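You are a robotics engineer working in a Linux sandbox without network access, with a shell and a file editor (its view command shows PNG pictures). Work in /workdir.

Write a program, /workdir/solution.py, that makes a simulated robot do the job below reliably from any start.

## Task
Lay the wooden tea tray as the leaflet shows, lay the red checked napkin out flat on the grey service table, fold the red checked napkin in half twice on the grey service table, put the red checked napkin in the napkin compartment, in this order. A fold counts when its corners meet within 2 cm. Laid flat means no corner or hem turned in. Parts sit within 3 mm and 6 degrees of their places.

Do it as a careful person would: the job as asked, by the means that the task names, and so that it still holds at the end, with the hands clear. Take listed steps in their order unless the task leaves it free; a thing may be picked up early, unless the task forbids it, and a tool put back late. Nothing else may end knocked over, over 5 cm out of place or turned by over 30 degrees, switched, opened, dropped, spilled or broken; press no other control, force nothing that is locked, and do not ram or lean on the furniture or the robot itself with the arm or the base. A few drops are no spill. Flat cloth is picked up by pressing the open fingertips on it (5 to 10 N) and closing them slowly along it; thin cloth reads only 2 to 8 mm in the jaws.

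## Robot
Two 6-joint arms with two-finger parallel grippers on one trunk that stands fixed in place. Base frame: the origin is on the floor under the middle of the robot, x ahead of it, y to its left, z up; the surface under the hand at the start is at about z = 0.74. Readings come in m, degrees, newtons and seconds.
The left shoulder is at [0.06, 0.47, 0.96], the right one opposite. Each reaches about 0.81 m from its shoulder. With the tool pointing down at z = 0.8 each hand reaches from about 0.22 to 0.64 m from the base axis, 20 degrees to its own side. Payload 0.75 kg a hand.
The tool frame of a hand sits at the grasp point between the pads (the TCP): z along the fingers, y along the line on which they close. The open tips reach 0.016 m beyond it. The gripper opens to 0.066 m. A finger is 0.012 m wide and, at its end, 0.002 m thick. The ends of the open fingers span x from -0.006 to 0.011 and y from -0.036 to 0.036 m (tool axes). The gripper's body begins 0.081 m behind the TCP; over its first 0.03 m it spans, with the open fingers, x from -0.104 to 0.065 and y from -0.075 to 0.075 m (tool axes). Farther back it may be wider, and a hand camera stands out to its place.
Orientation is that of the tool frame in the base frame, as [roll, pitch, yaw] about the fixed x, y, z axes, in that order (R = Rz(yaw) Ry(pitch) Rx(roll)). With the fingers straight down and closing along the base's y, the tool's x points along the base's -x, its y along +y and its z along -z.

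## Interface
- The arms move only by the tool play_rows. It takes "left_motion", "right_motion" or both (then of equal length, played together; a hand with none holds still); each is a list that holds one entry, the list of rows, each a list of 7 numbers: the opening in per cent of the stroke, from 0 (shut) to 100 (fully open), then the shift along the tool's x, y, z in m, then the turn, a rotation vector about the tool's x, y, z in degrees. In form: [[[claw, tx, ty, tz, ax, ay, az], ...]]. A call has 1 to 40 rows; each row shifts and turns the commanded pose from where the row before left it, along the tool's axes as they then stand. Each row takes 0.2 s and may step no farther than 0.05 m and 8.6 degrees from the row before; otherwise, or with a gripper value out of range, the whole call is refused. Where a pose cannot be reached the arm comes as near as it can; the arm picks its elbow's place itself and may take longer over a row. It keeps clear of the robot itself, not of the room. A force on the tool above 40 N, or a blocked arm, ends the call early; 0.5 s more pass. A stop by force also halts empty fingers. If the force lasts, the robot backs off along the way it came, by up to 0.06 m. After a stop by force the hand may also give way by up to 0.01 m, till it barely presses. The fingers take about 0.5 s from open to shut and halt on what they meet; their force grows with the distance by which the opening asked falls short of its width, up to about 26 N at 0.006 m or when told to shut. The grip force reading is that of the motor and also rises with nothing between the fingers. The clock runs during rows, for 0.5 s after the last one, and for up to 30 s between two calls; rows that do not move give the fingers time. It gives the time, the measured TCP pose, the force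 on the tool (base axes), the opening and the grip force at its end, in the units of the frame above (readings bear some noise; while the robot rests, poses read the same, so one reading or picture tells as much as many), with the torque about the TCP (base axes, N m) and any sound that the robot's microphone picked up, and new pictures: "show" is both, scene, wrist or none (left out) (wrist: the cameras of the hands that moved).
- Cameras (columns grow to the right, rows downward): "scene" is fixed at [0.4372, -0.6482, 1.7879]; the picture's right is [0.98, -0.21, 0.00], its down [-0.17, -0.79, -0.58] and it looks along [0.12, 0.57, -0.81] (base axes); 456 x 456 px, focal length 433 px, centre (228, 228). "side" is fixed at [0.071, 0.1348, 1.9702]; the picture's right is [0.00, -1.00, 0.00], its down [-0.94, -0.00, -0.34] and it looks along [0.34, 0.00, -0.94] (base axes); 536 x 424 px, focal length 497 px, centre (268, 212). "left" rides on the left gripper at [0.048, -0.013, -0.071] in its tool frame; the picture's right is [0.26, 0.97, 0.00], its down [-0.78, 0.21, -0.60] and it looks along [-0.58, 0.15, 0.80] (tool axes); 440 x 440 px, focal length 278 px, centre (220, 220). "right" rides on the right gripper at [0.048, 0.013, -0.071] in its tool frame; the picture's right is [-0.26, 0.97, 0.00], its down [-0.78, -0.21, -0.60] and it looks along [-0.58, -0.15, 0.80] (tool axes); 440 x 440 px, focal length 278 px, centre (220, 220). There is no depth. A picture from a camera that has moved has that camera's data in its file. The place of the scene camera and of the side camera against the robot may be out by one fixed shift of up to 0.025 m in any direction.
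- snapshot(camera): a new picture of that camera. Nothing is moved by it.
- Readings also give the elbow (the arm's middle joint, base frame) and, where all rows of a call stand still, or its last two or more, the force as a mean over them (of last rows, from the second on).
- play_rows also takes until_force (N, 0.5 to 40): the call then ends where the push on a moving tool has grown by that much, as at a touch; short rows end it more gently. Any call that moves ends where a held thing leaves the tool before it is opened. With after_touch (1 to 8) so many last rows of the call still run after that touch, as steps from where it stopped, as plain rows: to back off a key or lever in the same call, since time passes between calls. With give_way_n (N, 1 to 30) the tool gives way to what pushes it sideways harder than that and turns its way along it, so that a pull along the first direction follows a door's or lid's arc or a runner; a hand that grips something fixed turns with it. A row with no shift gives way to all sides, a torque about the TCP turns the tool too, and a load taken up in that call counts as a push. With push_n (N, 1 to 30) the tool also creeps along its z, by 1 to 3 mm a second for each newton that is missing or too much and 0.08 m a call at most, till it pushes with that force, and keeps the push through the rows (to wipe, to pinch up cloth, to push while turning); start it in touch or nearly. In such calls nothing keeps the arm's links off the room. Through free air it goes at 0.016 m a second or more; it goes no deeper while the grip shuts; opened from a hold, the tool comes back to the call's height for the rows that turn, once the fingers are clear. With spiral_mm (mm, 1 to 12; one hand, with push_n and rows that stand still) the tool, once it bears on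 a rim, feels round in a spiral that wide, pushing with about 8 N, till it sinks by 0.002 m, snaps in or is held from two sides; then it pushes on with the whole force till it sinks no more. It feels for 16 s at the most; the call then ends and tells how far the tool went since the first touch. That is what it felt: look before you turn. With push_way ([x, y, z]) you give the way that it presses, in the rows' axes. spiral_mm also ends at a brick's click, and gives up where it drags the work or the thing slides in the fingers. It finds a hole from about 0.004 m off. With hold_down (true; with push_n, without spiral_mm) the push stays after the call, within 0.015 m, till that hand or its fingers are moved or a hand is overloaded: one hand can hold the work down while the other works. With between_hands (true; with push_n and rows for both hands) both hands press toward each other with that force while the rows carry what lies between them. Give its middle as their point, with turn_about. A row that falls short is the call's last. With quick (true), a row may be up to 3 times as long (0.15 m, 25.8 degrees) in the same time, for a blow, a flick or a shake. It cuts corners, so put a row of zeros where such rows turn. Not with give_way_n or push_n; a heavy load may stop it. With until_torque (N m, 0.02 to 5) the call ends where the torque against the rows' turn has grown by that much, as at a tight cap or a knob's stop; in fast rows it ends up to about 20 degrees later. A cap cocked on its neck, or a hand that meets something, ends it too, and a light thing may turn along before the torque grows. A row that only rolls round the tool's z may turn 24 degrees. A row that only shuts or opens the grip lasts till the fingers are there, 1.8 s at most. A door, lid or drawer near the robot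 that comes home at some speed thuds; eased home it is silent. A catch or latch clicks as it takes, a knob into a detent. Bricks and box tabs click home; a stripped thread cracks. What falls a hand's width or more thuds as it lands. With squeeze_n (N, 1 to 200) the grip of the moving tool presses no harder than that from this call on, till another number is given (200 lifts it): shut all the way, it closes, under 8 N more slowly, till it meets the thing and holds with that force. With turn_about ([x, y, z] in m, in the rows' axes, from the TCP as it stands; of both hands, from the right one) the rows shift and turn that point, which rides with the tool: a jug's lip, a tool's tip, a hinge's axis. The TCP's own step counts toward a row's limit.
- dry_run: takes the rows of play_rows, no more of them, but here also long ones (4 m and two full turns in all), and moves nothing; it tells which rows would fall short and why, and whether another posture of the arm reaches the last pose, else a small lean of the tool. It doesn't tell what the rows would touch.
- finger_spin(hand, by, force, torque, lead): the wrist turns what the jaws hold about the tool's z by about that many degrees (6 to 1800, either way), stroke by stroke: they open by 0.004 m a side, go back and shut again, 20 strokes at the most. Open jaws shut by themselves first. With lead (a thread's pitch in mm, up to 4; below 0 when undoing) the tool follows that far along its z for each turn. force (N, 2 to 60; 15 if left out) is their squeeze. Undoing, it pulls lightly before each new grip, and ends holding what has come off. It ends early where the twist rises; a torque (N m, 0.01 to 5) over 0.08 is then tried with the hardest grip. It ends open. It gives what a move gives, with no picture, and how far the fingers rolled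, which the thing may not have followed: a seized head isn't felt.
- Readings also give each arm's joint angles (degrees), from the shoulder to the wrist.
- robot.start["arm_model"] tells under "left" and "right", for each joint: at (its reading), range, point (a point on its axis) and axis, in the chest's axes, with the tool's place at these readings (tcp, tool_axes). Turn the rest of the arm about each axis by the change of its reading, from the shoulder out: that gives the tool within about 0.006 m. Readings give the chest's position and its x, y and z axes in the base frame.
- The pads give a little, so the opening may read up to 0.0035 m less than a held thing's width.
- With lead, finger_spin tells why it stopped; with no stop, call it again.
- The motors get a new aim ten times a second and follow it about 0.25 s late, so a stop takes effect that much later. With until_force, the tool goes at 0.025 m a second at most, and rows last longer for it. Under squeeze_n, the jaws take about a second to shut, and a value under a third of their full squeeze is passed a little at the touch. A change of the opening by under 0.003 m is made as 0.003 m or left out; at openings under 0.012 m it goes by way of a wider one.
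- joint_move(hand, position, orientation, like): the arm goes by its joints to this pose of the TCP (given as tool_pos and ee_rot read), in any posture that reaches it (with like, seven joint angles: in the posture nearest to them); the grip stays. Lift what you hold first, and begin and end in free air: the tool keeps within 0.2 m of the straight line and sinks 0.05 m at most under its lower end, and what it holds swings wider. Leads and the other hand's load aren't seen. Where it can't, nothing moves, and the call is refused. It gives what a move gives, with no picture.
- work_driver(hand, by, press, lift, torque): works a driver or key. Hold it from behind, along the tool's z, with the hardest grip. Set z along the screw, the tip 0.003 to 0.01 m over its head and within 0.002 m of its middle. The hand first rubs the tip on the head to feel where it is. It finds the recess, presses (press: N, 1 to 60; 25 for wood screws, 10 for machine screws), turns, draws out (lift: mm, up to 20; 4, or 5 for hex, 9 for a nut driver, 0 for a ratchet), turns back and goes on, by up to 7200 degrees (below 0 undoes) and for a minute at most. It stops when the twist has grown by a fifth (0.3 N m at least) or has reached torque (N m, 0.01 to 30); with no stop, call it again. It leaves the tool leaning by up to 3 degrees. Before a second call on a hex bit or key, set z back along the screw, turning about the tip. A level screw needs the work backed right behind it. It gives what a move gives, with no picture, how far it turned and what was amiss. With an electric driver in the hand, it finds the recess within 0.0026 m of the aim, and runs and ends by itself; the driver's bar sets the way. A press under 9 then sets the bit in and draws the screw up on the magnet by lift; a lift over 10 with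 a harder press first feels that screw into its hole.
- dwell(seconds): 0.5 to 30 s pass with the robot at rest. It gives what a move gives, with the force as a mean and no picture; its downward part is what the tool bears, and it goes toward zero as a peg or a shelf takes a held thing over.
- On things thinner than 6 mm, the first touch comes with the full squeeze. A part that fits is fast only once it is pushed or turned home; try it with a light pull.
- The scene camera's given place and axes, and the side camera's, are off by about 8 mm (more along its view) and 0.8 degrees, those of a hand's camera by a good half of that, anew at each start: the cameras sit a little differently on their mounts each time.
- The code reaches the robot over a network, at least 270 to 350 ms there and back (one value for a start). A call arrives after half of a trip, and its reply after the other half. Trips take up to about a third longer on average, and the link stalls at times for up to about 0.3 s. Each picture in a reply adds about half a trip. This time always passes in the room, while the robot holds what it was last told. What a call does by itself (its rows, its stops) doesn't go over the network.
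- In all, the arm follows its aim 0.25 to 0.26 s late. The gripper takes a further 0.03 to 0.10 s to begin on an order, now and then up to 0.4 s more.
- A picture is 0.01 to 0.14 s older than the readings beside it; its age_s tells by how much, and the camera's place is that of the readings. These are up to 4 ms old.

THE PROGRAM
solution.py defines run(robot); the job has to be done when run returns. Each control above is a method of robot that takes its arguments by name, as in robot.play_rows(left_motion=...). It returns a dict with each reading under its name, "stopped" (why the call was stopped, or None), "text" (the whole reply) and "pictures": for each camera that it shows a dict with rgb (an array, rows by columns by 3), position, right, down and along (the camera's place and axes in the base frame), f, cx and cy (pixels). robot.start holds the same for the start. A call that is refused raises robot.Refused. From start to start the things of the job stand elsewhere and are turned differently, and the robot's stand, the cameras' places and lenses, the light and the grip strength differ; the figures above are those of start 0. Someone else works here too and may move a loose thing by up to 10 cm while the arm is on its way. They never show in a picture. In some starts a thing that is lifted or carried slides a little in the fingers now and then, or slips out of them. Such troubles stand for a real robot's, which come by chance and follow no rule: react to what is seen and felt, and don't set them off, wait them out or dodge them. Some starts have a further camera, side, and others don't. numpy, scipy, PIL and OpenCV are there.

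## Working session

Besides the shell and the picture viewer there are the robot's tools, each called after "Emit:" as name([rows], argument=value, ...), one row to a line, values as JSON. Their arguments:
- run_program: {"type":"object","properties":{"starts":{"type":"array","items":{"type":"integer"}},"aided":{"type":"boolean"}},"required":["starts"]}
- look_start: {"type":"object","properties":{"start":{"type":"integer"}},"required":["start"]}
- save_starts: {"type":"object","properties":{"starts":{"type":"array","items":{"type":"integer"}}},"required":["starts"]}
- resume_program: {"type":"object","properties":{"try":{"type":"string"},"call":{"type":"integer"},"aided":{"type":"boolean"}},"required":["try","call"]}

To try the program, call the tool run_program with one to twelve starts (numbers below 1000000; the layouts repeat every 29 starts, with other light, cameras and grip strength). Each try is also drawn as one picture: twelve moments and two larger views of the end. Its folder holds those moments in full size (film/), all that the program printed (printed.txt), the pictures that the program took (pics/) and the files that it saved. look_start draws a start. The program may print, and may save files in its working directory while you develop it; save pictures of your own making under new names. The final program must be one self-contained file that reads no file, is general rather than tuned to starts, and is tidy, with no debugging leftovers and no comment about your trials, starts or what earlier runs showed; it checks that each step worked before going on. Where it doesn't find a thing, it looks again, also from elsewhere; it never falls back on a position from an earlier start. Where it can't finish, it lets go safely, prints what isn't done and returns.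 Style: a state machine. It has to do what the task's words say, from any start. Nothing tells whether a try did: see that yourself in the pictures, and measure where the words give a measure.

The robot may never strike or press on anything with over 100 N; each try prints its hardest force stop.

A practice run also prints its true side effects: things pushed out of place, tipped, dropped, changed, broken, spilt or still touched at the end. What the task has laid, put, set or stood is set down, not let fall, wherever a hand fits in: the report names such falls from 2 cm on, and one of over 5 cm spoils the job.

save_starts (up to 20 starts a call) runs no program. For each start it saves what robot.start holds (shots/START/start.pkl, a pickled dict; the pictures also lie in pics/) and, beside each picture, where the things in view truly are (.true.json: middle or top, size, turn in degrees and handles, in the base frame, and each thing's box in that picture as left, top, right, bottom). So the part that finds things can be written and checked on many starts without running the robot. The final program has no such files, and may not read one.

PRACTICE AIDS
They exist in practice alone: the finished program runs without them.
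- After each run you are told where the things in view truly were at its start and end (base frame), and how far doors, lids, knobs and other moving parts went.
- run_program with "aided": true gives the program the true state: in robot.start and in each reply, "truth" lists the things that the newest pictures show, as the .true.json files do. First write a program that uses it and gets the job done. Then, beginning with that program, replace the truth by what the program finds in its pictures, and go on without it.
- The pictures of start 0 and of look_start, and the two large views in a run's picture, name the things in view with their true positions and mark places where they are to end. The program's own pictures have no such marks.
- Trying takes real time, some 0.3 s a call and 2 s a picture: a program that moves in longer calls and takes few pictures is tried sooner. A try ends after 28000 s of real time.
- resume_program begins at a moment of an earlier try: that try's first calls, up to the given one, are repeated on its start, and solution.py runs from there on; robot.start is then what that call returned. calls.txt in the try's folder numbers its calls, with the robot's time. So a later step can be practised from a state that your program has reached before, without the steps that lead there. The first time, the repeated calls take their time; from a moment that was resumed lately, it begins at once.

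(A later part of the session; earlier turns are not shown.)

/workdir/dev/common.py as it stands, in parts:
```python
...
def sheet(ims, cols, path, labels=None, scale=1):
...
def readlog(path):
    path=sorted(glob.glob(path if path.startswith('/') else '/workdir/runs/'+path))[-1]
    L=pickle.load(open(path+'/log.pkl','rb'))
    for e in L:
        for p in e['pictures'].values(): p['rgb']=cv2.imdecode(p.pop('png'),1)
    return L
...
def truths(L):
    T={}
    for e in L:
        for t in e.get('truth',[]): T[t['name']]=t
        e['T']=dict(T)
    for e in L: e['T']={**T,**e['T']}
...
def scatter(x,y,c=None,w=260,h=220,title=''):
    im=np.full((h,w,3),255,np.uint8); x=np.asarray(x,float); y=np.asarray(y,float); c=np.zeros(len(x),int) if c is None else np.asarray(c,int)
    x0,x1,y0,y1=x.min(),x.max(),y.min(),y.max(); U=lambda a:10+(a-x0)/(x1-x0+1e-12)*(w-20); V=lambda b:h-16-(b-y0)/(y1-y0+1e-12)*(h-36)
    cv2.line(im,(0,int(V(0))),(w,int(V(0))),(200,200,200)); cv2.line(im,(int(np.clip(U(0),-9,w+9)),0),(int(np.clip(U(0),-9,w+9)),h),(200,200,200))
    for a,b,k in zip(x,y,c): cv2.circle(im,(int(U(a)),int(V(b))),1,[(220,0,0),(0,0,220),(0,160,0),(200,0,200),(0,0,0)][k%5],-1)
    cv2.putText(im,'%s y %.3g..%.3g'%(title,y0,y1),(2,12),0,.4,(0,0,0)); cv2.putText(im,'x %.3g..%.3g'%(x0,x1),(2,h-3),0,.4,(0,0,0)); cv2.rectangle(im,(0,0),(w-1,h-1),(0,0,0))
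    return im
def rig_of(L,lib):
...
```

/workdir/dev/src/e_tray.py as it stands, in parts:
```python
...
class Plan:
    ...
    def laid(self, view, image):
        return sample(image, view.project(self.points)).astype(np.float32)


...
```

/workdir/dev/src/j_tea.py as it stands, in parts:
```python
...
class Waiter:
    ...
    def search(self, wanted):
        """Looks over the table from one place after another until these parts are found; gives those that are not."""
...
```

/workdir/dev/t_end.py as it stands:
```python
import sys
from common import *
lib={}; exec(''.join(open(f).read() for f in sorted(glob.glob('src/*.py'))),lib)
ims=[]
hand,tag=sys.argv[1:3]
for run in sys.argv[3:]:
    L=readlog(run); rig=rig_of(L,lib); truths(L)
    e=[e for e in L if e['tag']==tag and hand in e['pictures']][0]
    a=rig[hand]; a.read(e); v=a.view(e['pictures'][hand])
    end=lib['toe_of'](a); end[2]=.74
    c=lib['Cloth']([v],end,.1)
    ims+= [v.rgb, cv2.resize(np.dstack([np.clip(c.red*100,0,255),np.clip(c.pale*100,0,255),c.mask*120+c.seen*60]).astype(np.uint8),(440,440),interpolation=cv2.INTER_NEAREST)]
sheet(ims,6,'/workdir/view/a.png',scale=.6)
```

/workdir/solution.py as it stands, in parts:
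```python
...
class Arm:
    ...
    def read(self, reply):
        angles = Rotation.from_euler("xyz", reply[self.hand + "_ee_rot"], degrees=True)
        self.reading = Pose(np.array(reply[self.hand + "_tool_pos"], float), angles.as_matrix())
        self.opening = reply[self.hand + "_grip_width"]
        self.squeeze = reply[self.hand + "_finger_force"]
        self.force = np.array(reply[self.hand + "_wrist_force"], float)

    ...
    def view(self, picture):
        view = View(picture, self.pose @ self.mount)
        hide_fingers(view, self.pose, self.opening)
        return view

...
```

View /workdir/view/a.png

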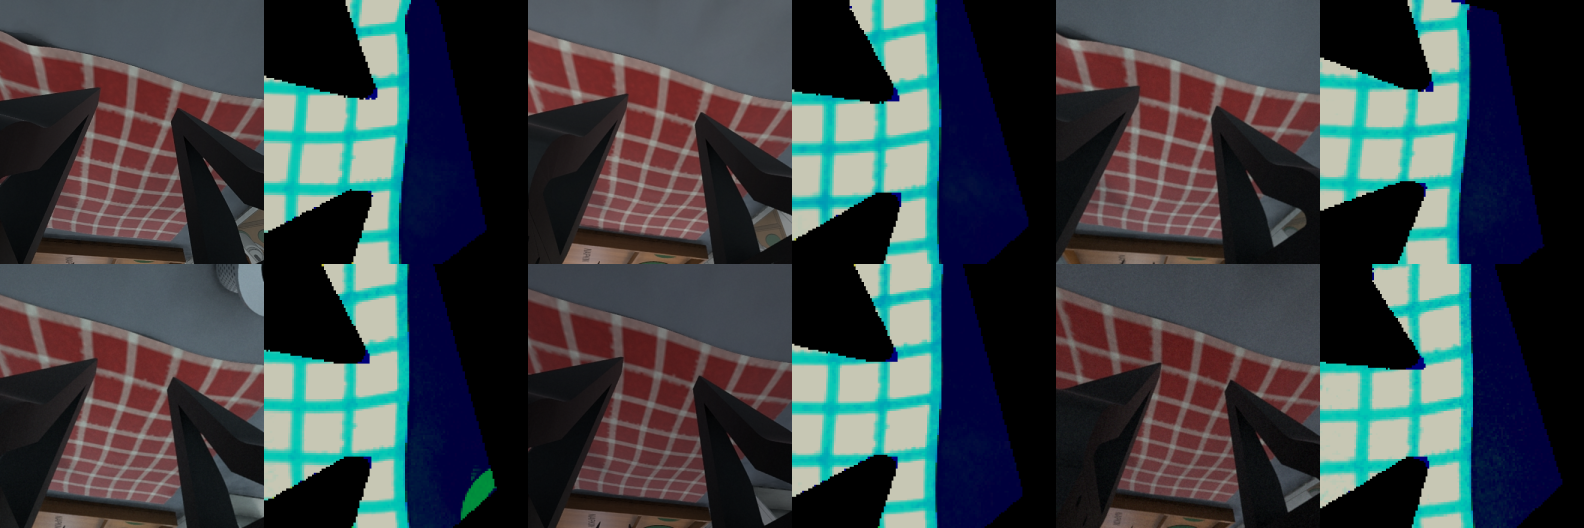

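```bash
cd /workdir/dev; for d in ../runs/03[456]_start*; do echo -n ${d##*start}: $(grep -m4 ' end ' $d/out.txt | awk '{printf "%d/%d ",$4,$6}') "| "; done; echo; python3 t_end.py right fold_again 036_start{130,179,192,134,15,38,44,188,180}
```

```text
130: 5/3 24/25 2/20 7/10 | 134: -2/3 18/3 -2/21 7/13 | 140: 8/3 23/25 1/20 12/12 | 142: -9/3 20/25 13/25 3/3 | 144: 10/3 10/25 1/25 13/13 | 15: 10/3 21/25 2/19 13/16 | 150: 1/3 18/25 2/23 4/8 | 17: 10/3 22/3 5/19 12/13 | 180: 9/3 22/25 3/18 7/15 | 21: 11/3 22/25 2/20 12/13 | 8: 10/3 22/25 5/20 12/14 | 9: 7/3 21/25 4/25 10/12 | 169: 10/3 22/3 2/19 18/15 | 171: 11/3 25/3 5/19 12/13 | 179: 8/3 21/25 4/18 7/15 | 180: 8/3 22/25 5/20 5/12 | 188: 10/3 21/25 0/18 12/14 | 192: 10/3 20/25 4/20 7/10 | 202: 10/3 20/25 2/20 13/18 | 25: 8/3 24/25 5/22 10/12 | 37: 11/3 22/25 7/21 6/13 | 38: 11/3 19/25 0/19 12/14 | 44: 8/3 21/25 1/20 12/14 | 46: 12/3 22/3 1/20 13/13 | 130: 7/3 21/25 2/20 9/12 | 134: 8/3 20/3 1/20 4/12 | 140: 8/3 8/3 8/3 7/3 | 15: 10/3 19/25 4/20 12/13 | 169: 8/3 8/3 8/3 7/3 | 179: 10/3 21/25 4/20 9/12 | 180: 9/3 23/25 4/21 6/13 | 188: 8/3 22/25 1/20 10/13 | 192: 9/3 27/3 4/21 7/9 | 202: 11/3 11/3 11/3 11/3 | 38: 11/3 21/25 0/20 12/13 | 44: 10/3 21/25 -1/19 13/14 | 
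```

View /workdir/view/a.png

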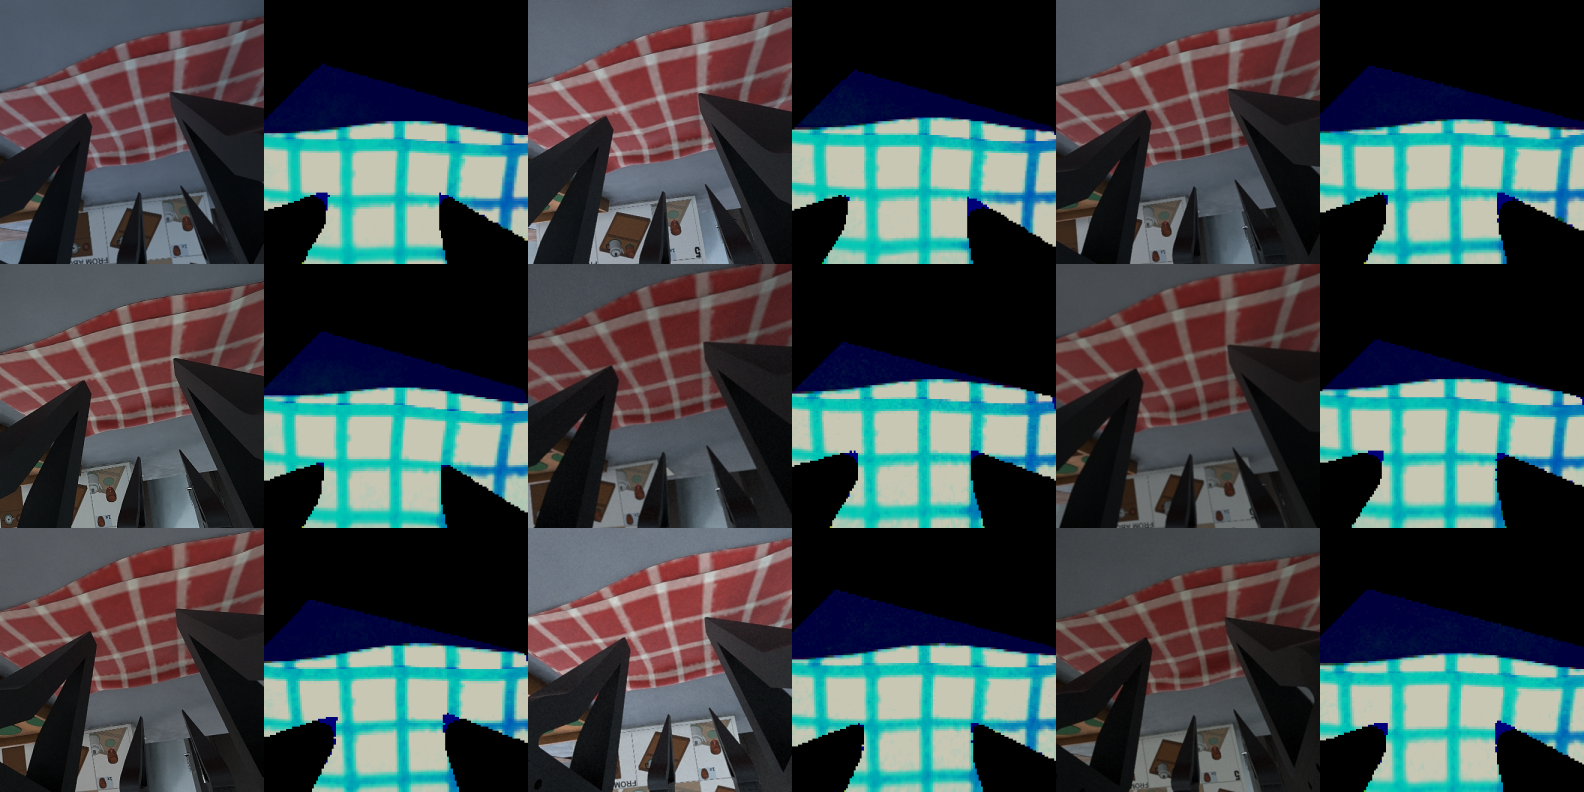

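```bash
cd /workdir/dev; ls ../runs/036_start15; sed -n 5,12p ../runs/036_start15/out.txt; cat > t_f1.py <<'E'
import glob,re,numpy as np,sys
from common import scatter,sheet
R=[]
for d in sorted(glob.glob('/workdir/runs/03[0-9]_start*')):
    L=open(d+'/out.txt').read().split('\n'); land=None
    for i,l in enumerate(L):
        if l.startswith('   land'): land=list(map(float,l.split()[1:3]))
        if l.startswith('   shut') and land:
            w=l.split(); 
            m=next((re.search(r'open \S+ (-?\d+),(-?\d+) \| (-?\d+),(-?\d+)',x) for x in L[i+1:i+4] if 'saw' in x),None)
            if m and 'drift' in l: R.append([int(d.split('/')[-1][:3]),*land,int(w[2]),int(w[3]),float(w[5]),float(w[6]),*map(int,m.groups())])
            break
R=np.array(R); print(len(R)); np.set_printoptions(precision=2,suppress=True)
print(R.mean(0),R.std(0))
for run in np.unique(R[:,0]): print(run,R[R[:,0]==run].mean(0)[1:])
sheet([scatter(R[:,1],R[:,7],R[:,0],title='L miss -> 0-3x'),scatter(R[:,2],R[:,9],R[:,0],title='R miss -> 1-2x'),scatter(R[:,5],R[:,7],R[:,0],title='L drift'),scatter(R[:,6],R[:,9],R[:,0],title='R drift'),scatter(R[:,7]-R[:,9],R[:,8],R[:,0],title='dx -> y'),scatter(R[:,3],R[:,7],R[:,0],title='wL')],6,'/workdir/view/a.png')
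E
python3 t_f1.py
```

```text
calls.txt
film
film.png
log.pkl
out.txt
pics
printed.txt
solution.py
   end left reach 10.5 strip 3.0 offset 3.0 1
   end right reach 19.5 strip 25.0 offset -1.5 1
   land 0.7 -0.8
   shut w 22 22 drift 0.6 -1.4
  saw2 c 374,64 yaw 0 size 170,325 sides 161,326,161,313 area 0.496 hid 0.00 | T c 375,63 top 15 open 0.52 -8,2 | 0,6
   end left reach 4.0 strip 20.5 offset 2.8 1
   end right reach 12.0 strip 13.5 offset 0.5 1
   land -1.2 1.3
33
[34.91  0.16 -0.62 23.61 27.12  0.26 -1.36 -9.52  3.7  -0.76  4.73] [ 0.79  1.19  1.16  4.16  7.17  0.66  0.72 10.11  4.43  2.02  5.41]
34.0 [  0.26  -0.67  23.83  28.75   0.34  -1.51 -13.     2.67  -0.67   2.5 ]
35.0 [ 0.   -0.37 23.67 26.67  0.33 -1.24 -7.    4.33 -0.75  6.58]
36.0 [ 0.23 -0.89 23.22 25.56  0.07 -1.32 -8.22  4.22 -0.89  5.22]
```

View /workdir/view/a.png

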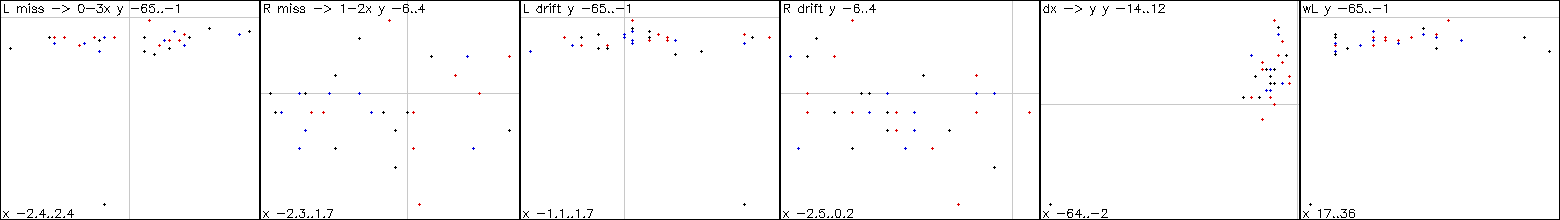

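```bash
cd /workdir/dev; for r in 029 030 031 032 033; do d=$(ls -d ../runs/${r}_start* | head -1); echo "$r: $(grep -n -i 'tilt' $d/solution.py | grep -v tilt_between | cut -c1-200 | tail -3)"; done; for d in ../runs/033_start*; do echo ${d##*start} $(grep -h -e 'MAX' -e -i tilt $d/out.txt 2>/dev/null | sed 's/.*open [0-9.]* //' | tr '\n' ';'); done; head -5 $d/out.txt | cut -c1-150
```

```text
029: 
030: 11:    for i,(tag,kw) in enumerate((('base',{'hang':1}),('base',{}),('tilt+',{'tilt':.02}),('tilt-',{'tilt':-.02}),('Lroll',{'roll':(25,25)}),('drift',{'drift':.25}),('lean',{'lean':(12,0)}),('base',{
031: 11:    s.off(s.lay3(end,way,'lay',tilt=.02),end,way); s.rig.park('left')
032: 11:    s.off(s.lay3(end,way,'lay',tilt=0),end,way); s.rig.park('left')
033: 11:    s.off(s.lay3(end,way,'lay',tilt=.02),end,way); s.rig.park('right'); box=s.tray(COMPARTMENT)
15
17
21
25
37
38
44
46
50
54
8
9
scoop 0.012
  bal l -0.28 -0.29 T -0.33 0.17 -0.14 r 0.02 0.10 T -0.32 0.44 0.00
  F1 land 1,0 0,1 w 16 24
F1 done   0-3 -5,5    1-2 -1,6    z 1,2,1,1 top 16 open 0.54 w 216 224 t41
  bal l -0.63 -0.49 T -0.24 0.33 0.00 r 0.23 0.30 T -0.31 0.24 -0.08
```

```bash
cd /workdir/dev; for r in 031 032 033; do echo "-- $r"; for d in ../runs/${r}_start*; do echo -n "${d##*start}: $(grep -h -e '^lay' -e '^F2' $d/out.txt | grep 2-3 | head -1 | sed 's/  */ /g; s/ z .*//; s/[0-9]-[0-9] //g' | cut -c1-50) ;"; done; echo; done; sed -n 11p ../runs/030_start8/solution.py | cut -c1-400;  for d in ../runs/030_start*; do echo "${d##*start}: $(grep -h 2-3 $d/out.txt | sed 's/  */ /g; s/ z .*//; s/[0-9]-[0-9] //g' | cut -c1-36| tr '\n' ';')"; done
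```

```text
-- 031
15: lay -4,-7 -3,8 7,-6 max 12 Z 1,4,2,1 top 30 w 19 2 ;17: lay -6,-7 2,-9 -1,6 max 14 Z 1,3,2,1 top 31 w 22 3 ;21: lay -27,43 0,23 21,-29 max 87 Z 1,2,1,0 top 40 w 7 ;25: lay -9,-8 -4,8 2,-2 max 16 Z 1,4,1,1 top 28 w 18 2 ;37:  ;38: lay -9,-6 -4,0 4,-21 max 21 Z 1,2,1,1 top 31 w 22  ;44: lay -4,-3 -3,4 3,0 max 8 Z 1,3,2,1 top 25 w 21 36 ;46: lay -8,-16 -2,-4 1,5 max 23 Z 1,3,2,1 top 30 w 33  ;50: lay -7,-3 -2,0 3,5 max 13 Z 1,4,2,1 top 30 w 16 36 ;54: lay -9,-7 -4,-2 0,4 max 14 Z 1,5,2,1 top 33 w 21 2 ;8: lay -8,-10 -4,4 3,-9 max 13 Z 1,3,2,1 top 28 w 55  ;9: lay -18,-20 -2,13 2,1 max 38 Z 1,2,1,1 top 30 w 20 ;
-- 032
15:  ;17: lay 19,-104 56,-153 9,1 max 165 Z 2,1,1,1 top 39 w ;21: lay 5,-220 43,-193 5,-14 max 220 Z 6,1,1,1 top 33  ;25: lay -20,-192 43,-226 3,-9 max 241 Z 1,29,2,1 top 4 ;37: lay 17,-9 -2,-2 21,-22 max 31 Z 1,1,2,1 top 30 w 2 ;38: lay -42,-154 22,-224 -1,-5 max 230 Z 1,6,2,1 top 4 ;44: lay -16,-161 49,-174 8,-9 max 192 Z 1,1,1,1 top 44 ;46: lay 10,-5 4,-27 8,-14 max 43 Z 1,2,2,1 top 33 w 52 ;50: lay 71,-119 53,-175 20,-30 max 218 Z 1,1,1,1 top 3 ;54: lay 1,-157 34,-210 1,-8 max 223 Z 2,35,2,1 top 41  ;8: lay -25,-142 55,-190 3,28 max 198 Z 8,8,1,1 top 48 ;9: lay -35,-145 40,-234 2,-3 max 241 Z 2,1,1,1 top 40 ;
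-- 033
15: lay -10,-5 3,-6 -1,14 max 21 Z 1,2,1,1 top 27 w 19 ;17: lay -8,-10 -3,8 0,6 max 25 Z 1,4,2,1 top 32 w 22 3 ;21: lay -5,0 -4,5 3,-1 max 8 Z 1,4,3,2 top 32 w 16 32 ;25: lay 18,-24 5,-2 21,-11 max 30 Z 1,2,2,3 top 31 w 1 ;37: lay -6,-9 -3,4 3,4 max 18 Z 1,4,3,1 top 25 w 19 45 ;38: lay -6,-12 -1,3 2,-7 max 13 Z 1,3,2,1 top 27 w 17  ;44: lay -4,5 -1,6 -1,10 max 16 Z 1,4,3,1 top 29 w 16 3 ;46: lay -8,-1 -3,0 4,-6 max 13 Z 1,4,3,2 top 33 w 17 2 ;50: lay -7,-11 -3,4 5,4 max 21 Z 1,4,2,1 top 38 w 20 3 ;54: lay -4,-6 -1,8 0,5 max 19 Z 1,4,2,1 top 29 w 18 36 ;8: lay -5,-7 -15,-2 3,-5 max 15 Z 1,4,2,1 top 25 w 23 ;9: lay -5,9 -7,3 4,-1 max 13 Z 1,3,2,1 top 30 w 20 32 ;
    for i,(tag,kw) in enumerate((('base',{'hang':1}),('base',{}),('tilt+',{'tilt':.02}),('tilt-',{'tilt':-.02}),('Lroll',{'roll':(25,25)}),('drift',{'drift':.25}),('lean',{'lean':(12,0)}),('base',{}))):
15: hang -7,19 -4,21 26,9 max 38 Z 10,14;base -17,1 0,24 3,-5 max 27 Z 1,2,1,;base -13,-4 3,26 3,-2 max 34 Z 1,1,1;tilt+ -9,5 -5,18 3,1 max 19 Z 1,3,1,;tilt- -9,-12 -5,17 3,9 max 39 Z 1,3,;Lroll -75,20 -50,30 -78,4 max 132 Z ;drift 19,27 64,64 -57,26 max 92 Z 1,;lean 16,58 55,77 -51,33 max 111 Z 3,;base 41,112 73,92 -50,22 max 128 Z 1;F2 done 48,100 88,92 -57,18 max 133 ;
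17: 
21: hang 0,-6 9,-9 18,19 max 32 Z 22,29,;base -7,-6 0,-7 1,-1 max 9 Z 1,3,2,1;base -8,-11 0,-9 0,3 max 16 Z 1,3,2,;tilt+ -4,1 -1,-11 1,11 max 11 Z 1,3,;tilt- -4,-3 -1,-11 3,17 max 21 Z 1,2;Lroll -5,0 -11,-5 10,9 max 18 Z 1,3,;drift -6,-16 9,-3 2,12 max 30 Z 1,3,;lean -3,-12 3,-4 7,9 max 23 Z 1,4,3,;base -3,-15 3,-4 3,17 max 33 Z 1,4,2;F2 done -3,-14 3,-3 4,17 max 32 Z 1,;
25: hang -12,5 -1,18 36,-14 max 52 Z 3,9;base 2,3 4,15 11,-26 max 30 Z 1,1,1,;base 6,4 3,15 14,-21 max 26 Z 1,2,1,;tilt+ 6,13 7,20 10,-29 max 42 Z 1,2,;tilt- 7,1 4,17 16,-18 max 24 Z 1,3,1;Lroll -25,9 -153,49 -34,38 max 206 Z;drift 26,79 -22,-15 12,42 max 83 Z 1;lean -1,82 -40,-6 -3,18 max 82 Z 2,5;base -19,58 -42,-9 -3,18 max 61 Z 1,;F2 done -15,57 -38,-8 -2,21 max 59 Z;
37: hang 1,-6 1,11 25,-2 max 30 Z 4,12,7;base -8,-15 -6,6 7,-3 max 20 Z 1,3,2;base -6,-13 -7,5 4,-7 max 14 Z 1,4,3;tilt+ -5,-9 -5,6 5,-7 max 10 Z 1,4,2;tilt- -3,-13 -10,2 8,0 max 17 Z 1,4,;Lroll -8,-6 -7,4 5,3 max 16 Z 1,4,1,;drift -8,-6 -7,4 5,3 max 16 Z 1,4,1,;lean -8,-6 -7,4 5,3 max 16 Z 1,4,1,1;base -8,-6 -7,4 5,3 max 16 Z 1,4,1,1;F2 done -8,-6 -6,4 6,3 max 17 Z 1,4,;
38: hang -7,-3 19,7 6,6 max 36 Z 9,16,11;base -7,-10 -3,5 2,-7 max 12 Z 1,3,2;base -3,-7 -7,7 3,-2 max 12 Z 1,4,3,;tilt+ -3,-4 -7,7 4,-2 max 10 Z 1,3,2;tilt- -4,-10 -9,6 4,-1 max 15 Z 1,4,;Lroll -5,-6 -4,7 8,0 max 16 Z 1,3,2,;drift -10,-17 -5,8 3,3 max 29 Z 1,4,;lean -5,5 -6,9 3,-1 max 11 Z 1,4,2,1;base -4,-9 -5,12 3,2 max 23 Z 1,4,3,;F2 done -5,-8 -4,12 2,2 max 22 Z 1,4;
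44: hang 3,-10 0,12 33,-1 max 37 Z 8,16,;base -15,-28 -3,10 4,-15 max 32 Z 1,;base -11,-31 -5,8 4,-9 max 33 Z 1,3,;tilt+ -12,-14 -2,11 -1,1 max 28 Z 1,;tilt- -29,-27 -8,5 2,6 max 45 Z 1,3,;Lroll -86,-12 -120,-27 -69,36 max 18;drift 7,119 -101,-48 -13,36 max 178 ;lean 5,152 -101,-57 -10,30 max 213 Z;base 23,156 -117,-40 -3,17 max 229 Z;F2 done 27,158 -119,-38 -1,19 max 23;
46: hang 1,-9 6,-10 12,12 max 24 Z 14,23;base -12,-23 -4,-13 3,0 max 27 Z 1,2;base -13,-24 -5,-14 1,5 max 32 Z 1,1;tilt+ -7,-16 -5,-13 3,-2 max 17 Z 1,;tilt- -18,-32 -5,-12 4,8 max 46 Z 1,;Lroll -21,-11 -15,-2 5,-1 max 28 Z 1;drift -17,-59 -11,-28 5,1 max 64 Z 1;lean -2,-23 17,-20 8,-7 max 45 Z 1,2;base -33,-42 -9,-71 3,11 max 78 Z 1,;F2 done -34,-40 -8,-70 4,10 max 74 Z;
50: hang -1,-1 8,-5 12,8 max 23 Z 13,21,;base -4,-11 -4,-1 14,12 max 29 Z 1,4;base -4,-13 -5,-2 12,12 max 30 Z 1,4;tilt+ -3,-6 -3,0 11,14 max 24 Z 1,4,;tilt- -7,-12 -4,0 10,15 max 32 Z 1,4;Lroll -9,-4 -24,0 9,1 max 25 Z 1,7,1;drift -7,-19 3,10 9,-17 max 22 Z 1,2;lean -2,-16 0,8 10,-21 max 23 Z 1,2,;base -2,-18 0,8 11,-20 max 23 Z 1,2,;F2 done 1,-18 -1,7 12,-14 max 18 Z 1;
54: hang -27,-5 8,7 14,40 max 73 Z 25,39;base -4,-3 -4,3 -3,15 max 21 Z 1,4,2;base -5,-3 -2,2 -3,21 max 26 Z 1,4,3;tilt+ -1,-2 0,1 -6,19 max 23 Z 1,4,3;tilt- -3,-7 -1,1 -5,22 max 30 Z 1,4,;Lroll -4,-3 1,5 6,26 max 36 Z 1,4,3,;drift -4,-2 -6,11 1,24 max 37 Z 1,4,;lean -2,4 -2,14 0,24 max 38 Z 1,4,2,;base -1,1 -8,11 2,20 max 32 Z 1,4,3,;F2 done -1,1 -8,11 3,20 max 31 Z 1,4;
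8: hang 1,7 13,-2 14,20 max 33 Z 1,7,6,;base -2,0 1,-6 6,14 max 16 Z 1,3,2,1;base -12,-7 1,-9 -1,17 max 26 Z 1,3,;tilt+ -3,-3 3,-4 -3,9 max 12 Z 1,3,3;tilt- -7,-11 0,-7 0,19 max 31 Z 1,4,;Lroll -5,-4 -9,-6 2,14 max 19 Z 1,6,;drift -1,-8 11,-5 1,-2 max 14 Z 1,3,;lean -5,-12 3,-14 -1,9 max 21 Z 1,2,;base -5,-18 -1,-17 1,12 max 31 Z 1,2;F2 done -5,-19 -1,-16 1,12 max 32 Z ;
9: hang -16,-1 1,7 34,-16 max 55 Z 11,3;base -20,-32 -14,1 21,-37 max 43 Z 1;base -24,-35 -19,-2 15,-39 max 42 Z ;tilt+ -5,-9 -14,2 9,-28 max 29 Z 1,2;tilt- -13,-17 -19,-2 8,-19 max 24 Z ;Lroll -12,-5 -36,34 6,-2 max 51 Z 1,;drift -30,-3 11,45 -5,-9 max 53 Z 1,;lean -12,11 -2,37 -2,-14 max 37 Z 3,;base -3,66 -6,35 10,-9 max 77 Z 13,1;F2 done -4,66 -6,35 9,-9 max 77 Z 13;
```

```bash
cd /workdir/dev; cat > t_sur.py <<'E'
"""t_sur.py run:tag:k ... : mask of the k-th survey"""
import sys
from common import *
from itertools import groupby
lib={}; exec(''.join(open(f).read() for f in sorted(glob.glob('src/*.py'))),lib)
ims=[]
for arg in sys.argv[1:]:
    run,tag,k=arg.split(':'); L=readlog(run); rig=rig_of(L,lib); truths(L)
    G=[list(g) for t,g in groupby(L,lambda e:e['tag']) if t==tag][int(k)]; vs=[]
    for e in G:
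        for h in e['pictures']:
            if h in('left','right'): rig[h].read(e); vs.append(rig[h].view(e['pictures'][h]))
    N=G[-1]['T']['red checked napkin']; c=lib['Cloth'](vs,np.array(N['centre']),.24)
    m=np.dstack([np.clip(c.red*100,0,255),np.clip(c.pale*100,0,255),c.mask*120+c.seen*60]).astype(np.uint8)[::-1,::-1]
    best=max(vs,key=lambda v:c.plan.laid(v,v.clear)[c.mask].mean())
    ims+=[cv2.resize(m,(400,400),interpolation=cv2.INTER_NEAREST),cv2.resize(np.clip(best.rgb*1.4,0,255).astype(np.uint8),(400,400))]; print(arg,len(vs),c.area/.322**2)
sheet(ims,4,'/workdir/view/a.png')
E
python3 t_sur.py 036_start134:check_flat:-1 036_start192:check_flat:-1
```

```text
036_start134:check_flat:-1 6 0.945384533775703
036_start192:check_flat:-1 6 0.9848795378264726
```

View /workdir/view/a.png

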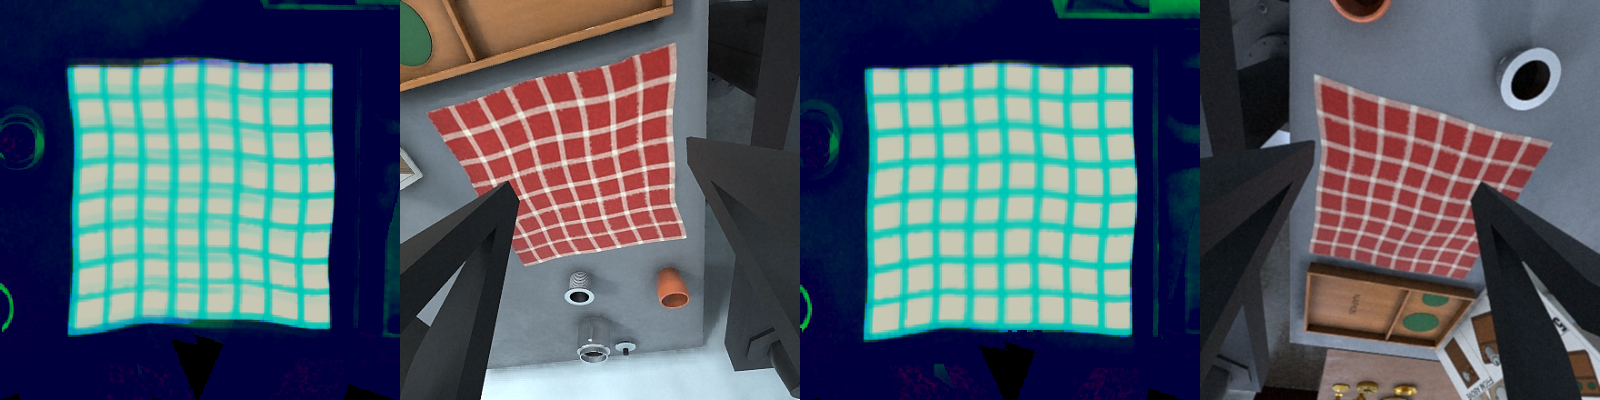

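```bash
cd /workdir/dev; cat src/h_parts.py src/i_handling.py
```

```text
# ---------------------------------------------------------------- the tea things and how they look

@dataclass(frozen=True, eq=False)
class Part:
    """A round tea thing in its own frame: the origin under its middle, the pot's handle along x."""
    name: str
    height: float
    rings: tuple            # its sharp circles, the two plainest first: radius, height, sign and channel
    grip_height: float      # of the finger ends
    width: float            # between the jaws
    opening: float          # of the jaws on their way to it
    place: np.ndarray       # in the tray's frame
    entry: float = 0.003    # how high over its place it has to be in line
    sag: float = 0.016      # how much lower it may come to hang if it slides in the jaws
    grip_aside: float = 0.0     # from its axis, along the line on which the jaws close
    bulk: tuple = ((0.0, 0.03),)    # upright cylinders that cover it: place along x, and radius


POT = Part("teapot", 0.08, ((0.0235, 0.0705, 1, LIGHT), (0.0305, 0.08, 1, LIGHT), (0.0332, 0.08, -1, LIGHT)),
           0.05, 0.015, 0.036, LARGE_MAT, sag=0.035, grip_aside=0.03,
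           bulk=((0.0, 0.041), (0.056, 0.015), (-0.053, 0.012)))
INFUSER = Part("infuser", 0.048, ((0.0191, 0.048, 1, LIGHT), (0.029, 0.048, -1, LIGHT)),
               0.041, 0.056, FULL_OPENING, LARGE_MAT + 0.025 * UP, entry=0.052)
FILLED_POT = replace(POT, name="filled teapot", rings=((0.0191, 0.073, 1, LIGHT),) + POT.rings[1:])
LID = Part("lid", 0.03, ((0.008, 0.028, 1, LIGHT), (0.029, 0.01, -1, LIGHT)),
           0.015, 0.0145, 0.036, LARGE_MAT + 0.066 * UP, entry=0.01)
CUP = Part("cup", 0.062, ((0.0245, 0.062, 1, LIGHT), (0.0245, 0.062, 1, WARM)),
           0.038, 0.056, FULL_OPENING, SMALL_MAT)
PARTS = (POT, INFUSER, LID, CUP)
WALL_GRIP_TILT = 9.0        # how the jaws sit on the pot's shoulder and ledge
HANDLE_BEARING = -90.0      # on the tray; the spout then points at the small mat
HANDLE = np.array([[0.043, 0, 0.06], [0.058, 0, 0.06], [0.065, 0, 0.048], [0.064, 0, 0.028], [0.058, 0, 0.017]])
SPOUT_TIP = np.array([-0.0605, 0.0, 0.07])


def circles(part):
    outlines = [ring(*circle) for circle in part.rings]
    return sum(outlines[1:], outlines[0])


def clear_of_body(points, eye):
    """Which points of the pot its body doesn't hide from an eye, both in the pot's frame."""
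    rays = points + np.linspace(0, 0.1, 21)[:, None, None] * unit(eye - points)
    return ~np.any((np.linalg.norm(rays[..., :2], axis=-1) < 0.042) & (rays[..., 2] < 0.076), 0)


def handle_outline(pose, view):
    """The silhouette of the pot's handle."""
    eye, sides = pose.inverse()(view.camera.p), []
    for start, end in zip(HANDLE, HANDLE[1:]):
        aside = unit(np.cross(end - start, eye - start))
        sides += [segment(start + 0.005 * side, end + 0.005 * side, side, 1, count=6) for side in (aside, -aside)]
    outline = sum(sides[1:], sides[0])
    sights = unit(outline.points + 0.002 * outline.across - eye)
    middles = outline.points - 0.005 * outline.across - eye
    on_itself = np.linalg.norm(np.cross(sights[:, None], middles), axis=-1).min(1) < 0.0058
    return outline[~on_itself & clear_of_body(outline.points, eye)]


def handle_evidence(view, pose, angles):
    """For each turn of the pot: how well the picture shows a black handle, and a bright spout tip opposite."""
    smooth = np.log(cv2.GaussianBlur(view.rgb.astype(np.float32), (0, 0), 0.8) + 6)
    most, least, around = smooth.max(2), smooth.min(2), heading(np.arange(0.0, 360.0, 30.0))
    scores = []
    for angle in angles:
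        tried = Pose(pose.p, pose.R @ spin(angle))
        outline = handle_outline(tried, view)
        outer, inner = (tried(outline.points + gap * outline.across) for gap in (0.0025, -0.002))
        darker = np.clip((sample(most, view.project(outer)) - sample(most, view.project(inner))) / 0.4, -0.5, 1)
        darker *= view.sees(outer) & view.sees(inner)
        flanks = [darker[side * outline.across[:, 1] > 0].sum() for side in (1, -1)]
        middle, rim = (sample(least, view.project(tried(SPOUT_TIP + r * around))) for r in (0.002, 0.0062))
        shown = view.sees(tried(SPOUT_TIP[None])) & clear_of_body(SPOUT_TIP[None], tried.inverse()(view.camera.p))
        scores.append(min(flanks) + darker.sum() / 4 + 4 * shown[0] * np.clip(np.percentile(middle - rim, 20) / 0.25, 0, 1))
    return np.array(scores)


def turn_pot(sightings, span=180):
    """The pot's pose with its handle where the pictures show it, and how far that turn beats any other.

    Each sighting is a view and the pot's pose in it, all with the same first guess at the turn.
    """
    angles = np.arange(-span, span, 2.0)
    scores = sum(handle_evidence(view, pose, angles) for view, pose in sightings)
    best, pose = np.argmax(scores), sightings[-1][1]
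    apart = wrap(angles - angles[best])
    weights = np.maximum(scores - 0.6 * scores[best], 0) * (np.abs(apart) < 9) + 1e-9 * (apart == 0)
    lead = scores[best] - np.max(scores[np.abs(apart) > 15], initial=0.0)
    return Pose(pose.p, pose.R @ spin(angles[best] + weights @ apart / weights.sum())), lead


def circle_map(view, plan, radius, z, sign, channel):
    """For each foot position on a plan: how well the picture shows one circle there, and the share of it in view."""
    pixels = view.project(plan.points + z * UP)
    clear = cv2.erode((sample(view.clear, pixels) > 0.99).astype(np.float32), np.ones((3, 3), np.uint8))
    slope = np.stack(np.gradient(sample(view.channels[channel], pixels)), -1)
    slope *= (clear / np.sqrt(np.sum(slope ** 2, -1) + 0.03 ** 2))[..., None]
    half = int(radius / plan.cell) + 3
    offsets = np.moveaxis(np.mgrid[-half:half + 1, -half:half + 1], 0, -1).astype(float)
    band = np.exp(-0.5 * ((np.linalg.norm(offsets, axis=-1) - radius / plan.cell) / 0.6) ** 2)
    kernel = sign * unit(offsets) * (band / band.sum())[..., None]
    return (sum(cv2.filter2D(slope[..., k], -1, kernel[..., k], borderType=cv2.BORDER_CONSTANT) for k in (0, 1)),
            cv2.filter2D(clear, -1, band / band.sum(), borderType=cv2.BORDER_CONSTANT))


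def fit_part(view, part, start, tilt=0.0):
    """Refines a part's pose in one picture."""
    reach = max(0.003 * view.f / norm(view.camera.p - start.p), 2.5)
    return fit_outline(view, lambda _: circles(part), start, [0.006, 0.006, 0.005, tilt, tilt, 0],
                       (reach, 0.6 * reach, 2, 2))


def colour_fits(view, part, pose):
    """Whether a find has the part's colour inside its first circle and on the rim round it: clay, or grey."""
    radius, z = part.rings[0][:2]
    points = pose(np.concatenate([ring(share * radius, z, 1).points for share in (0.8, 1.06)]))
    pixels = view.project(points[view.sees(points)])
    red, green = (sample(view.rgb[..., k].astype(float), pixels) + 8 for k in (0, 1))
    return len(pixels) > 0 and (np.percentile(red / green, 25) > 1.35) == (part is CUP)


def spot_part(view, part, near, span, rises=(-0.01, -0.005, 0.0, 0.005, 0.01)):
    """Seeks a part that stands upright round a point; gives how sure the find is (over 1: sure) and its fit."""
    best = (-np.inf, None)
    for rise in rises:
        centre = view.on_plane(view.project(near + part.rings[0][1] * UP), near[2] + part.rings[0][1] + rise)
        plan = Plan(centre[:2] - span - 0.04, centre[:2] + span + 0.04, 0.0016, near[2] + rise)
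        maps = [circle_map(view, plan, *circle) for circle in part.rings[:2]]
        shares = [found / np.maximum(seen, 0.6) for found, seen in maps]
        score = (np.mean(shares, 0) + np.min(shares, 0)) / 2 - (np.abs(plan.points - centre)[..., :2].max(-1) > span)
        cell = np.unravel_index(np.argmax(score), score.shape)
        if score[cell] > best[0]:
            best = score[cell], Pose(plan.at(cell))
    fit = fit_part(view, part, best[1])
    return (best[0] + fit.support * min(fit.seen / 0.6, 1)) / 1.1 * colour_fits(view, part, fit.pose), fit


# ---------------------------------------------------------------- planning grips and ways

HAND_BALLS = np.array([[0, y, -0.095, 0.024] for y in (-0.052, -0.026, 0, 0.026, 0.052)]
                      + [[-0.045, 0, -0.105, 0.025], [-0.078, 0, -0.1, 0.03], [0.048, 0, -0.078, 0.022],
                         [0, 0, -0.135, 0.035], [0, 0, -0.17, 0.03], [0, 0, -0.2, 0.035]])
FINGER_BALLS = np.array([[0.003, 0.003, 0.008, 0.008], [0, 0.008, -0.012, 0.014], [-0.002, 0.013, -0.04, 0.022]])
PLATFORM_FRONT, PLATFORM_TOP = 0.178, 0.83
CARRY_HEIGHT = 0.036


def hand_balls(pose, opening):
    """Centres and radii of balls that cover a hand."""
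    finger = FINGER_BALLS + [0, opening / 2, 0, 0]
    balls = np.concatenate([HAND_BALLS, finger, finger * [1, -1, 1, 1]])
    return pose(balls[:, :3]), balls[:, 3]


def part_balls(part, pose):
    """Centres and radii of balls that reach as low and as wide as a part."""
    along, radii = np.array(part.bulk).T
    return pose(np.stack([along, 0 * along, radii], 1)), radii


@dataclass
class Room:
    """What the hands have to keep clear of: the tray, and the parts that stand about."""
    tray: Pose
    parts: dict

    def without(self, *parts):
        return Room(self.tray, {part: pose for part, pose in self.parts.items() if part not in parts})

    def rise(self, centres, radii, margin=0.012, extra=0.0):
        """How far balls have to be lifted to clear these, the robot's platform and the leaflet behind the tray."""
        local, reach = self.tray.inverse()(centres), radii + margin
        tops = [(centres[:, 0] - radii < PLATFORM_FRONT + margin / 2) * PLATFORM_TOP,
                (np.max(np.abs(local[:, :2]) - TRAY_HALF, 1) < reach) * (TABLE_Z + TRAY_HEIGHT),
                (centres[:, 1] < 0.12) * (TABLE_Z + 2.3 * (local[:, 0] + 0.65 * radii - TRAY_HALF[0] - 0.005))]
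        for part, pose in self.parts.items():
            for centre, radius in zip(*part_balls(part, pose)):
                tops.append((np.linalg.norm((centres - centre)[:, :2], axis=1) < reach + radius) * (pose.p[2] + part.height))
        tops = np.max(tops, 0)
        return float(np.max((tops + reach + extra - centres[:, 2]) * (tops > TABLE_Z), initial=0.0))


def awkwardness(hand, pose, opening, room):
    """A cost for having the hand at a pose; infinite where it can't be there."""
    if not within_reach(hand, pose):
        return np.inf
    joints, (centres, radii) = joints_of(hand, pose), hand_balls(pose, opening)
    outward = np.max(np.abs(centres[:, 1]) + radii) - max(0.6, abs(pose.p[1]) + 0.03)
    return (abs(joints[5]) / 90 + abs(joints[3]) / 30 + max(45 - joints[2], 0) / 10 + 100 * max(outward, 0)
            + 400 * room.rise(centres, radii, 0.008))


def best_viewpoint(arm, room, target, distance, roll=0):
    """A tool pose, near the given roll, from which the hand's camera looks down steeply on a point."""
    def cost(option):
        pose = aimed_at(arm, target, distance, *option)
        slant = np.degrees(np.arccos(unit((pose @ arm.mount).p - target)[2]))
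        return (max(slant - 24, 0) / 5 + abs(option[0]) / 50 + abs(option[1] - roll) / 40
                + awkwardness(arm.hand, pose, FULL_OPENING, room))

    return aimed_at(arm, target, distance, *min(product(range(-20, 65, 5), range(-150, 151, 30)), key=cost))


def grip_pose(part, foot, forward, lean, side):
    """The tool's pose on a part. The pot is held by its wall, with one finger reaching down through its mouth."""
    axes = facing(forward, lean)
    if not part.grip_aside:
        return Pose(foot + part.grip_height * UP - axes @ TIP, axes)
    axes = turn(side * WALL_GRIP_TILT * heading(forward)) @ axes
    mouth = foot + part.rings[0][1] * UP + side * part.grip_aside * heading(forward + 90)
    return Pose(mouth - axes @ (TIP - [0.001, 0, part.rings[0][1] - part.grip_height]), axes)


def plan_grip(hand, part, source, goal, room, keep_turn):
    """The tool's poses for taking a part at one pose and setting it down, upright, at another."""
    def costs(foot, lean, side, forwards, lift):
        poses = [grip_pose(part, foot, forward, lean, side) for forward in forwards]
        return poses, np.array([awkwardness(hand, pose, part.opening, room) if within_reach(hand, pose.raised(lift))
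                                else np.inf for pose in poses])

    best, forwards = (np.inf, None, None), np.arange(-180, 180, 10)
    handle = bearing(source.R[:, 0])
    for lean, side in product(sorted(range(-20, 46, 5), key=abs), (1, -1) if part.grip_aside else (1,)):
        if abs(lean) / 6 > best[0]:
            break
        takes, taking = costs(source.p, lean, side, forwards, 0.055)
        puts, putting = costs(goal.p, lean, side, forwards + keep_turn * (bearing(goal.R[:, 0]) - handle), 0.06)
        if part.grip_aside:
            taking += np.maximum(np.abs(wrap(forwards - handle, 180)) - 48, 0)
        last = np.arange(len(forwards)) if keep_turn else np.full(len(forwards), np.argmin(putting))
        total = abs(lean) / 6 + taking + putting[last]
        first = np.argmin(total)
        if total[first] < best[0]:
            best = total[first], takes[first], puts[last[first]]
    return best


def low_route(hand, part, held, start, end, room):
    """Poses that carry a part upright from start to end, round the other things and no higher than need be."""
    turning = wrap(bearing(end.R[:, 1]) - bearing(start.R[:, 1]))
    natural = joints_of(hand, end)[[0, 5]] - joints_of(hand, start)[[0, 5]]
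    turning += 360 * np.round((natural[0] - natural[1] - turning) / 360)
    first, last, shares = (start @ held).p, (end @ held).p, np.linspace(0, 1, 25)
    across, best = unit(np.cross(UP, last - first)), (np.inf, None)
    for early, late in product((0, 0.06, -0.06, 0.12, -0.12, 0.2, -0.2), repeat=2):
        bow = 3 * shares * (1 - shares) * (early * (1 - shares) + late * shares)
        feet = at_height(first, TABLE_Z) + shares[:, None] * level(last - first) + bow[:, None] * across
        poses = [start.turned(spin(share * turning), first).shifted(foot - first) for share, foot in zip(shares, feet)]
        rises = [max(CARRY_HEIGHT, room.rise(*hand_balls(pose, part.width)),
                     room.rise(*part_balls(part, pose @ held), extra=part.sag)) for pose in poses]
        gaps = np.linalg.norm(feet[:, None] - feet, axis=-1)
        rises = np.max(ndimage.maximum_filter1d(rises, 3) - 0.9 * gaps, 1)
        route = [pose.raised(rise) for pose, rise in zip(poses, rises)]
        cost = np.trace(gaps, 1) + 8 * rises.max() + 4 * rises.mean()
        if cost < best[0]:
            cost += 0.2 * sum(not within_reach(hand, pose) for pose in route)
            cost += 10 * max(np.abs(feet[1:-1, 1]).max() - 0.55, 0)
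            best = min(best, (cost, route), key=lambda option: option[0])
    return thinned(best[1])


def thinned(route):
    """Leaves out the poses of a route that lie on the straight way between their neighbours."""
    kept = [route[0]]
    for pose, following in zip(route[1:], route[2:]):
        aside = norm(np.cross(pose.p - kept[-1].p, unit(following.p - kept[-1].p)))
        if aside > 0.0015 or norm(turn_vector(following.R @ kept[-1].R.T)) > 20:
            kept.append(pose)
    return kept + route[-1:]
```

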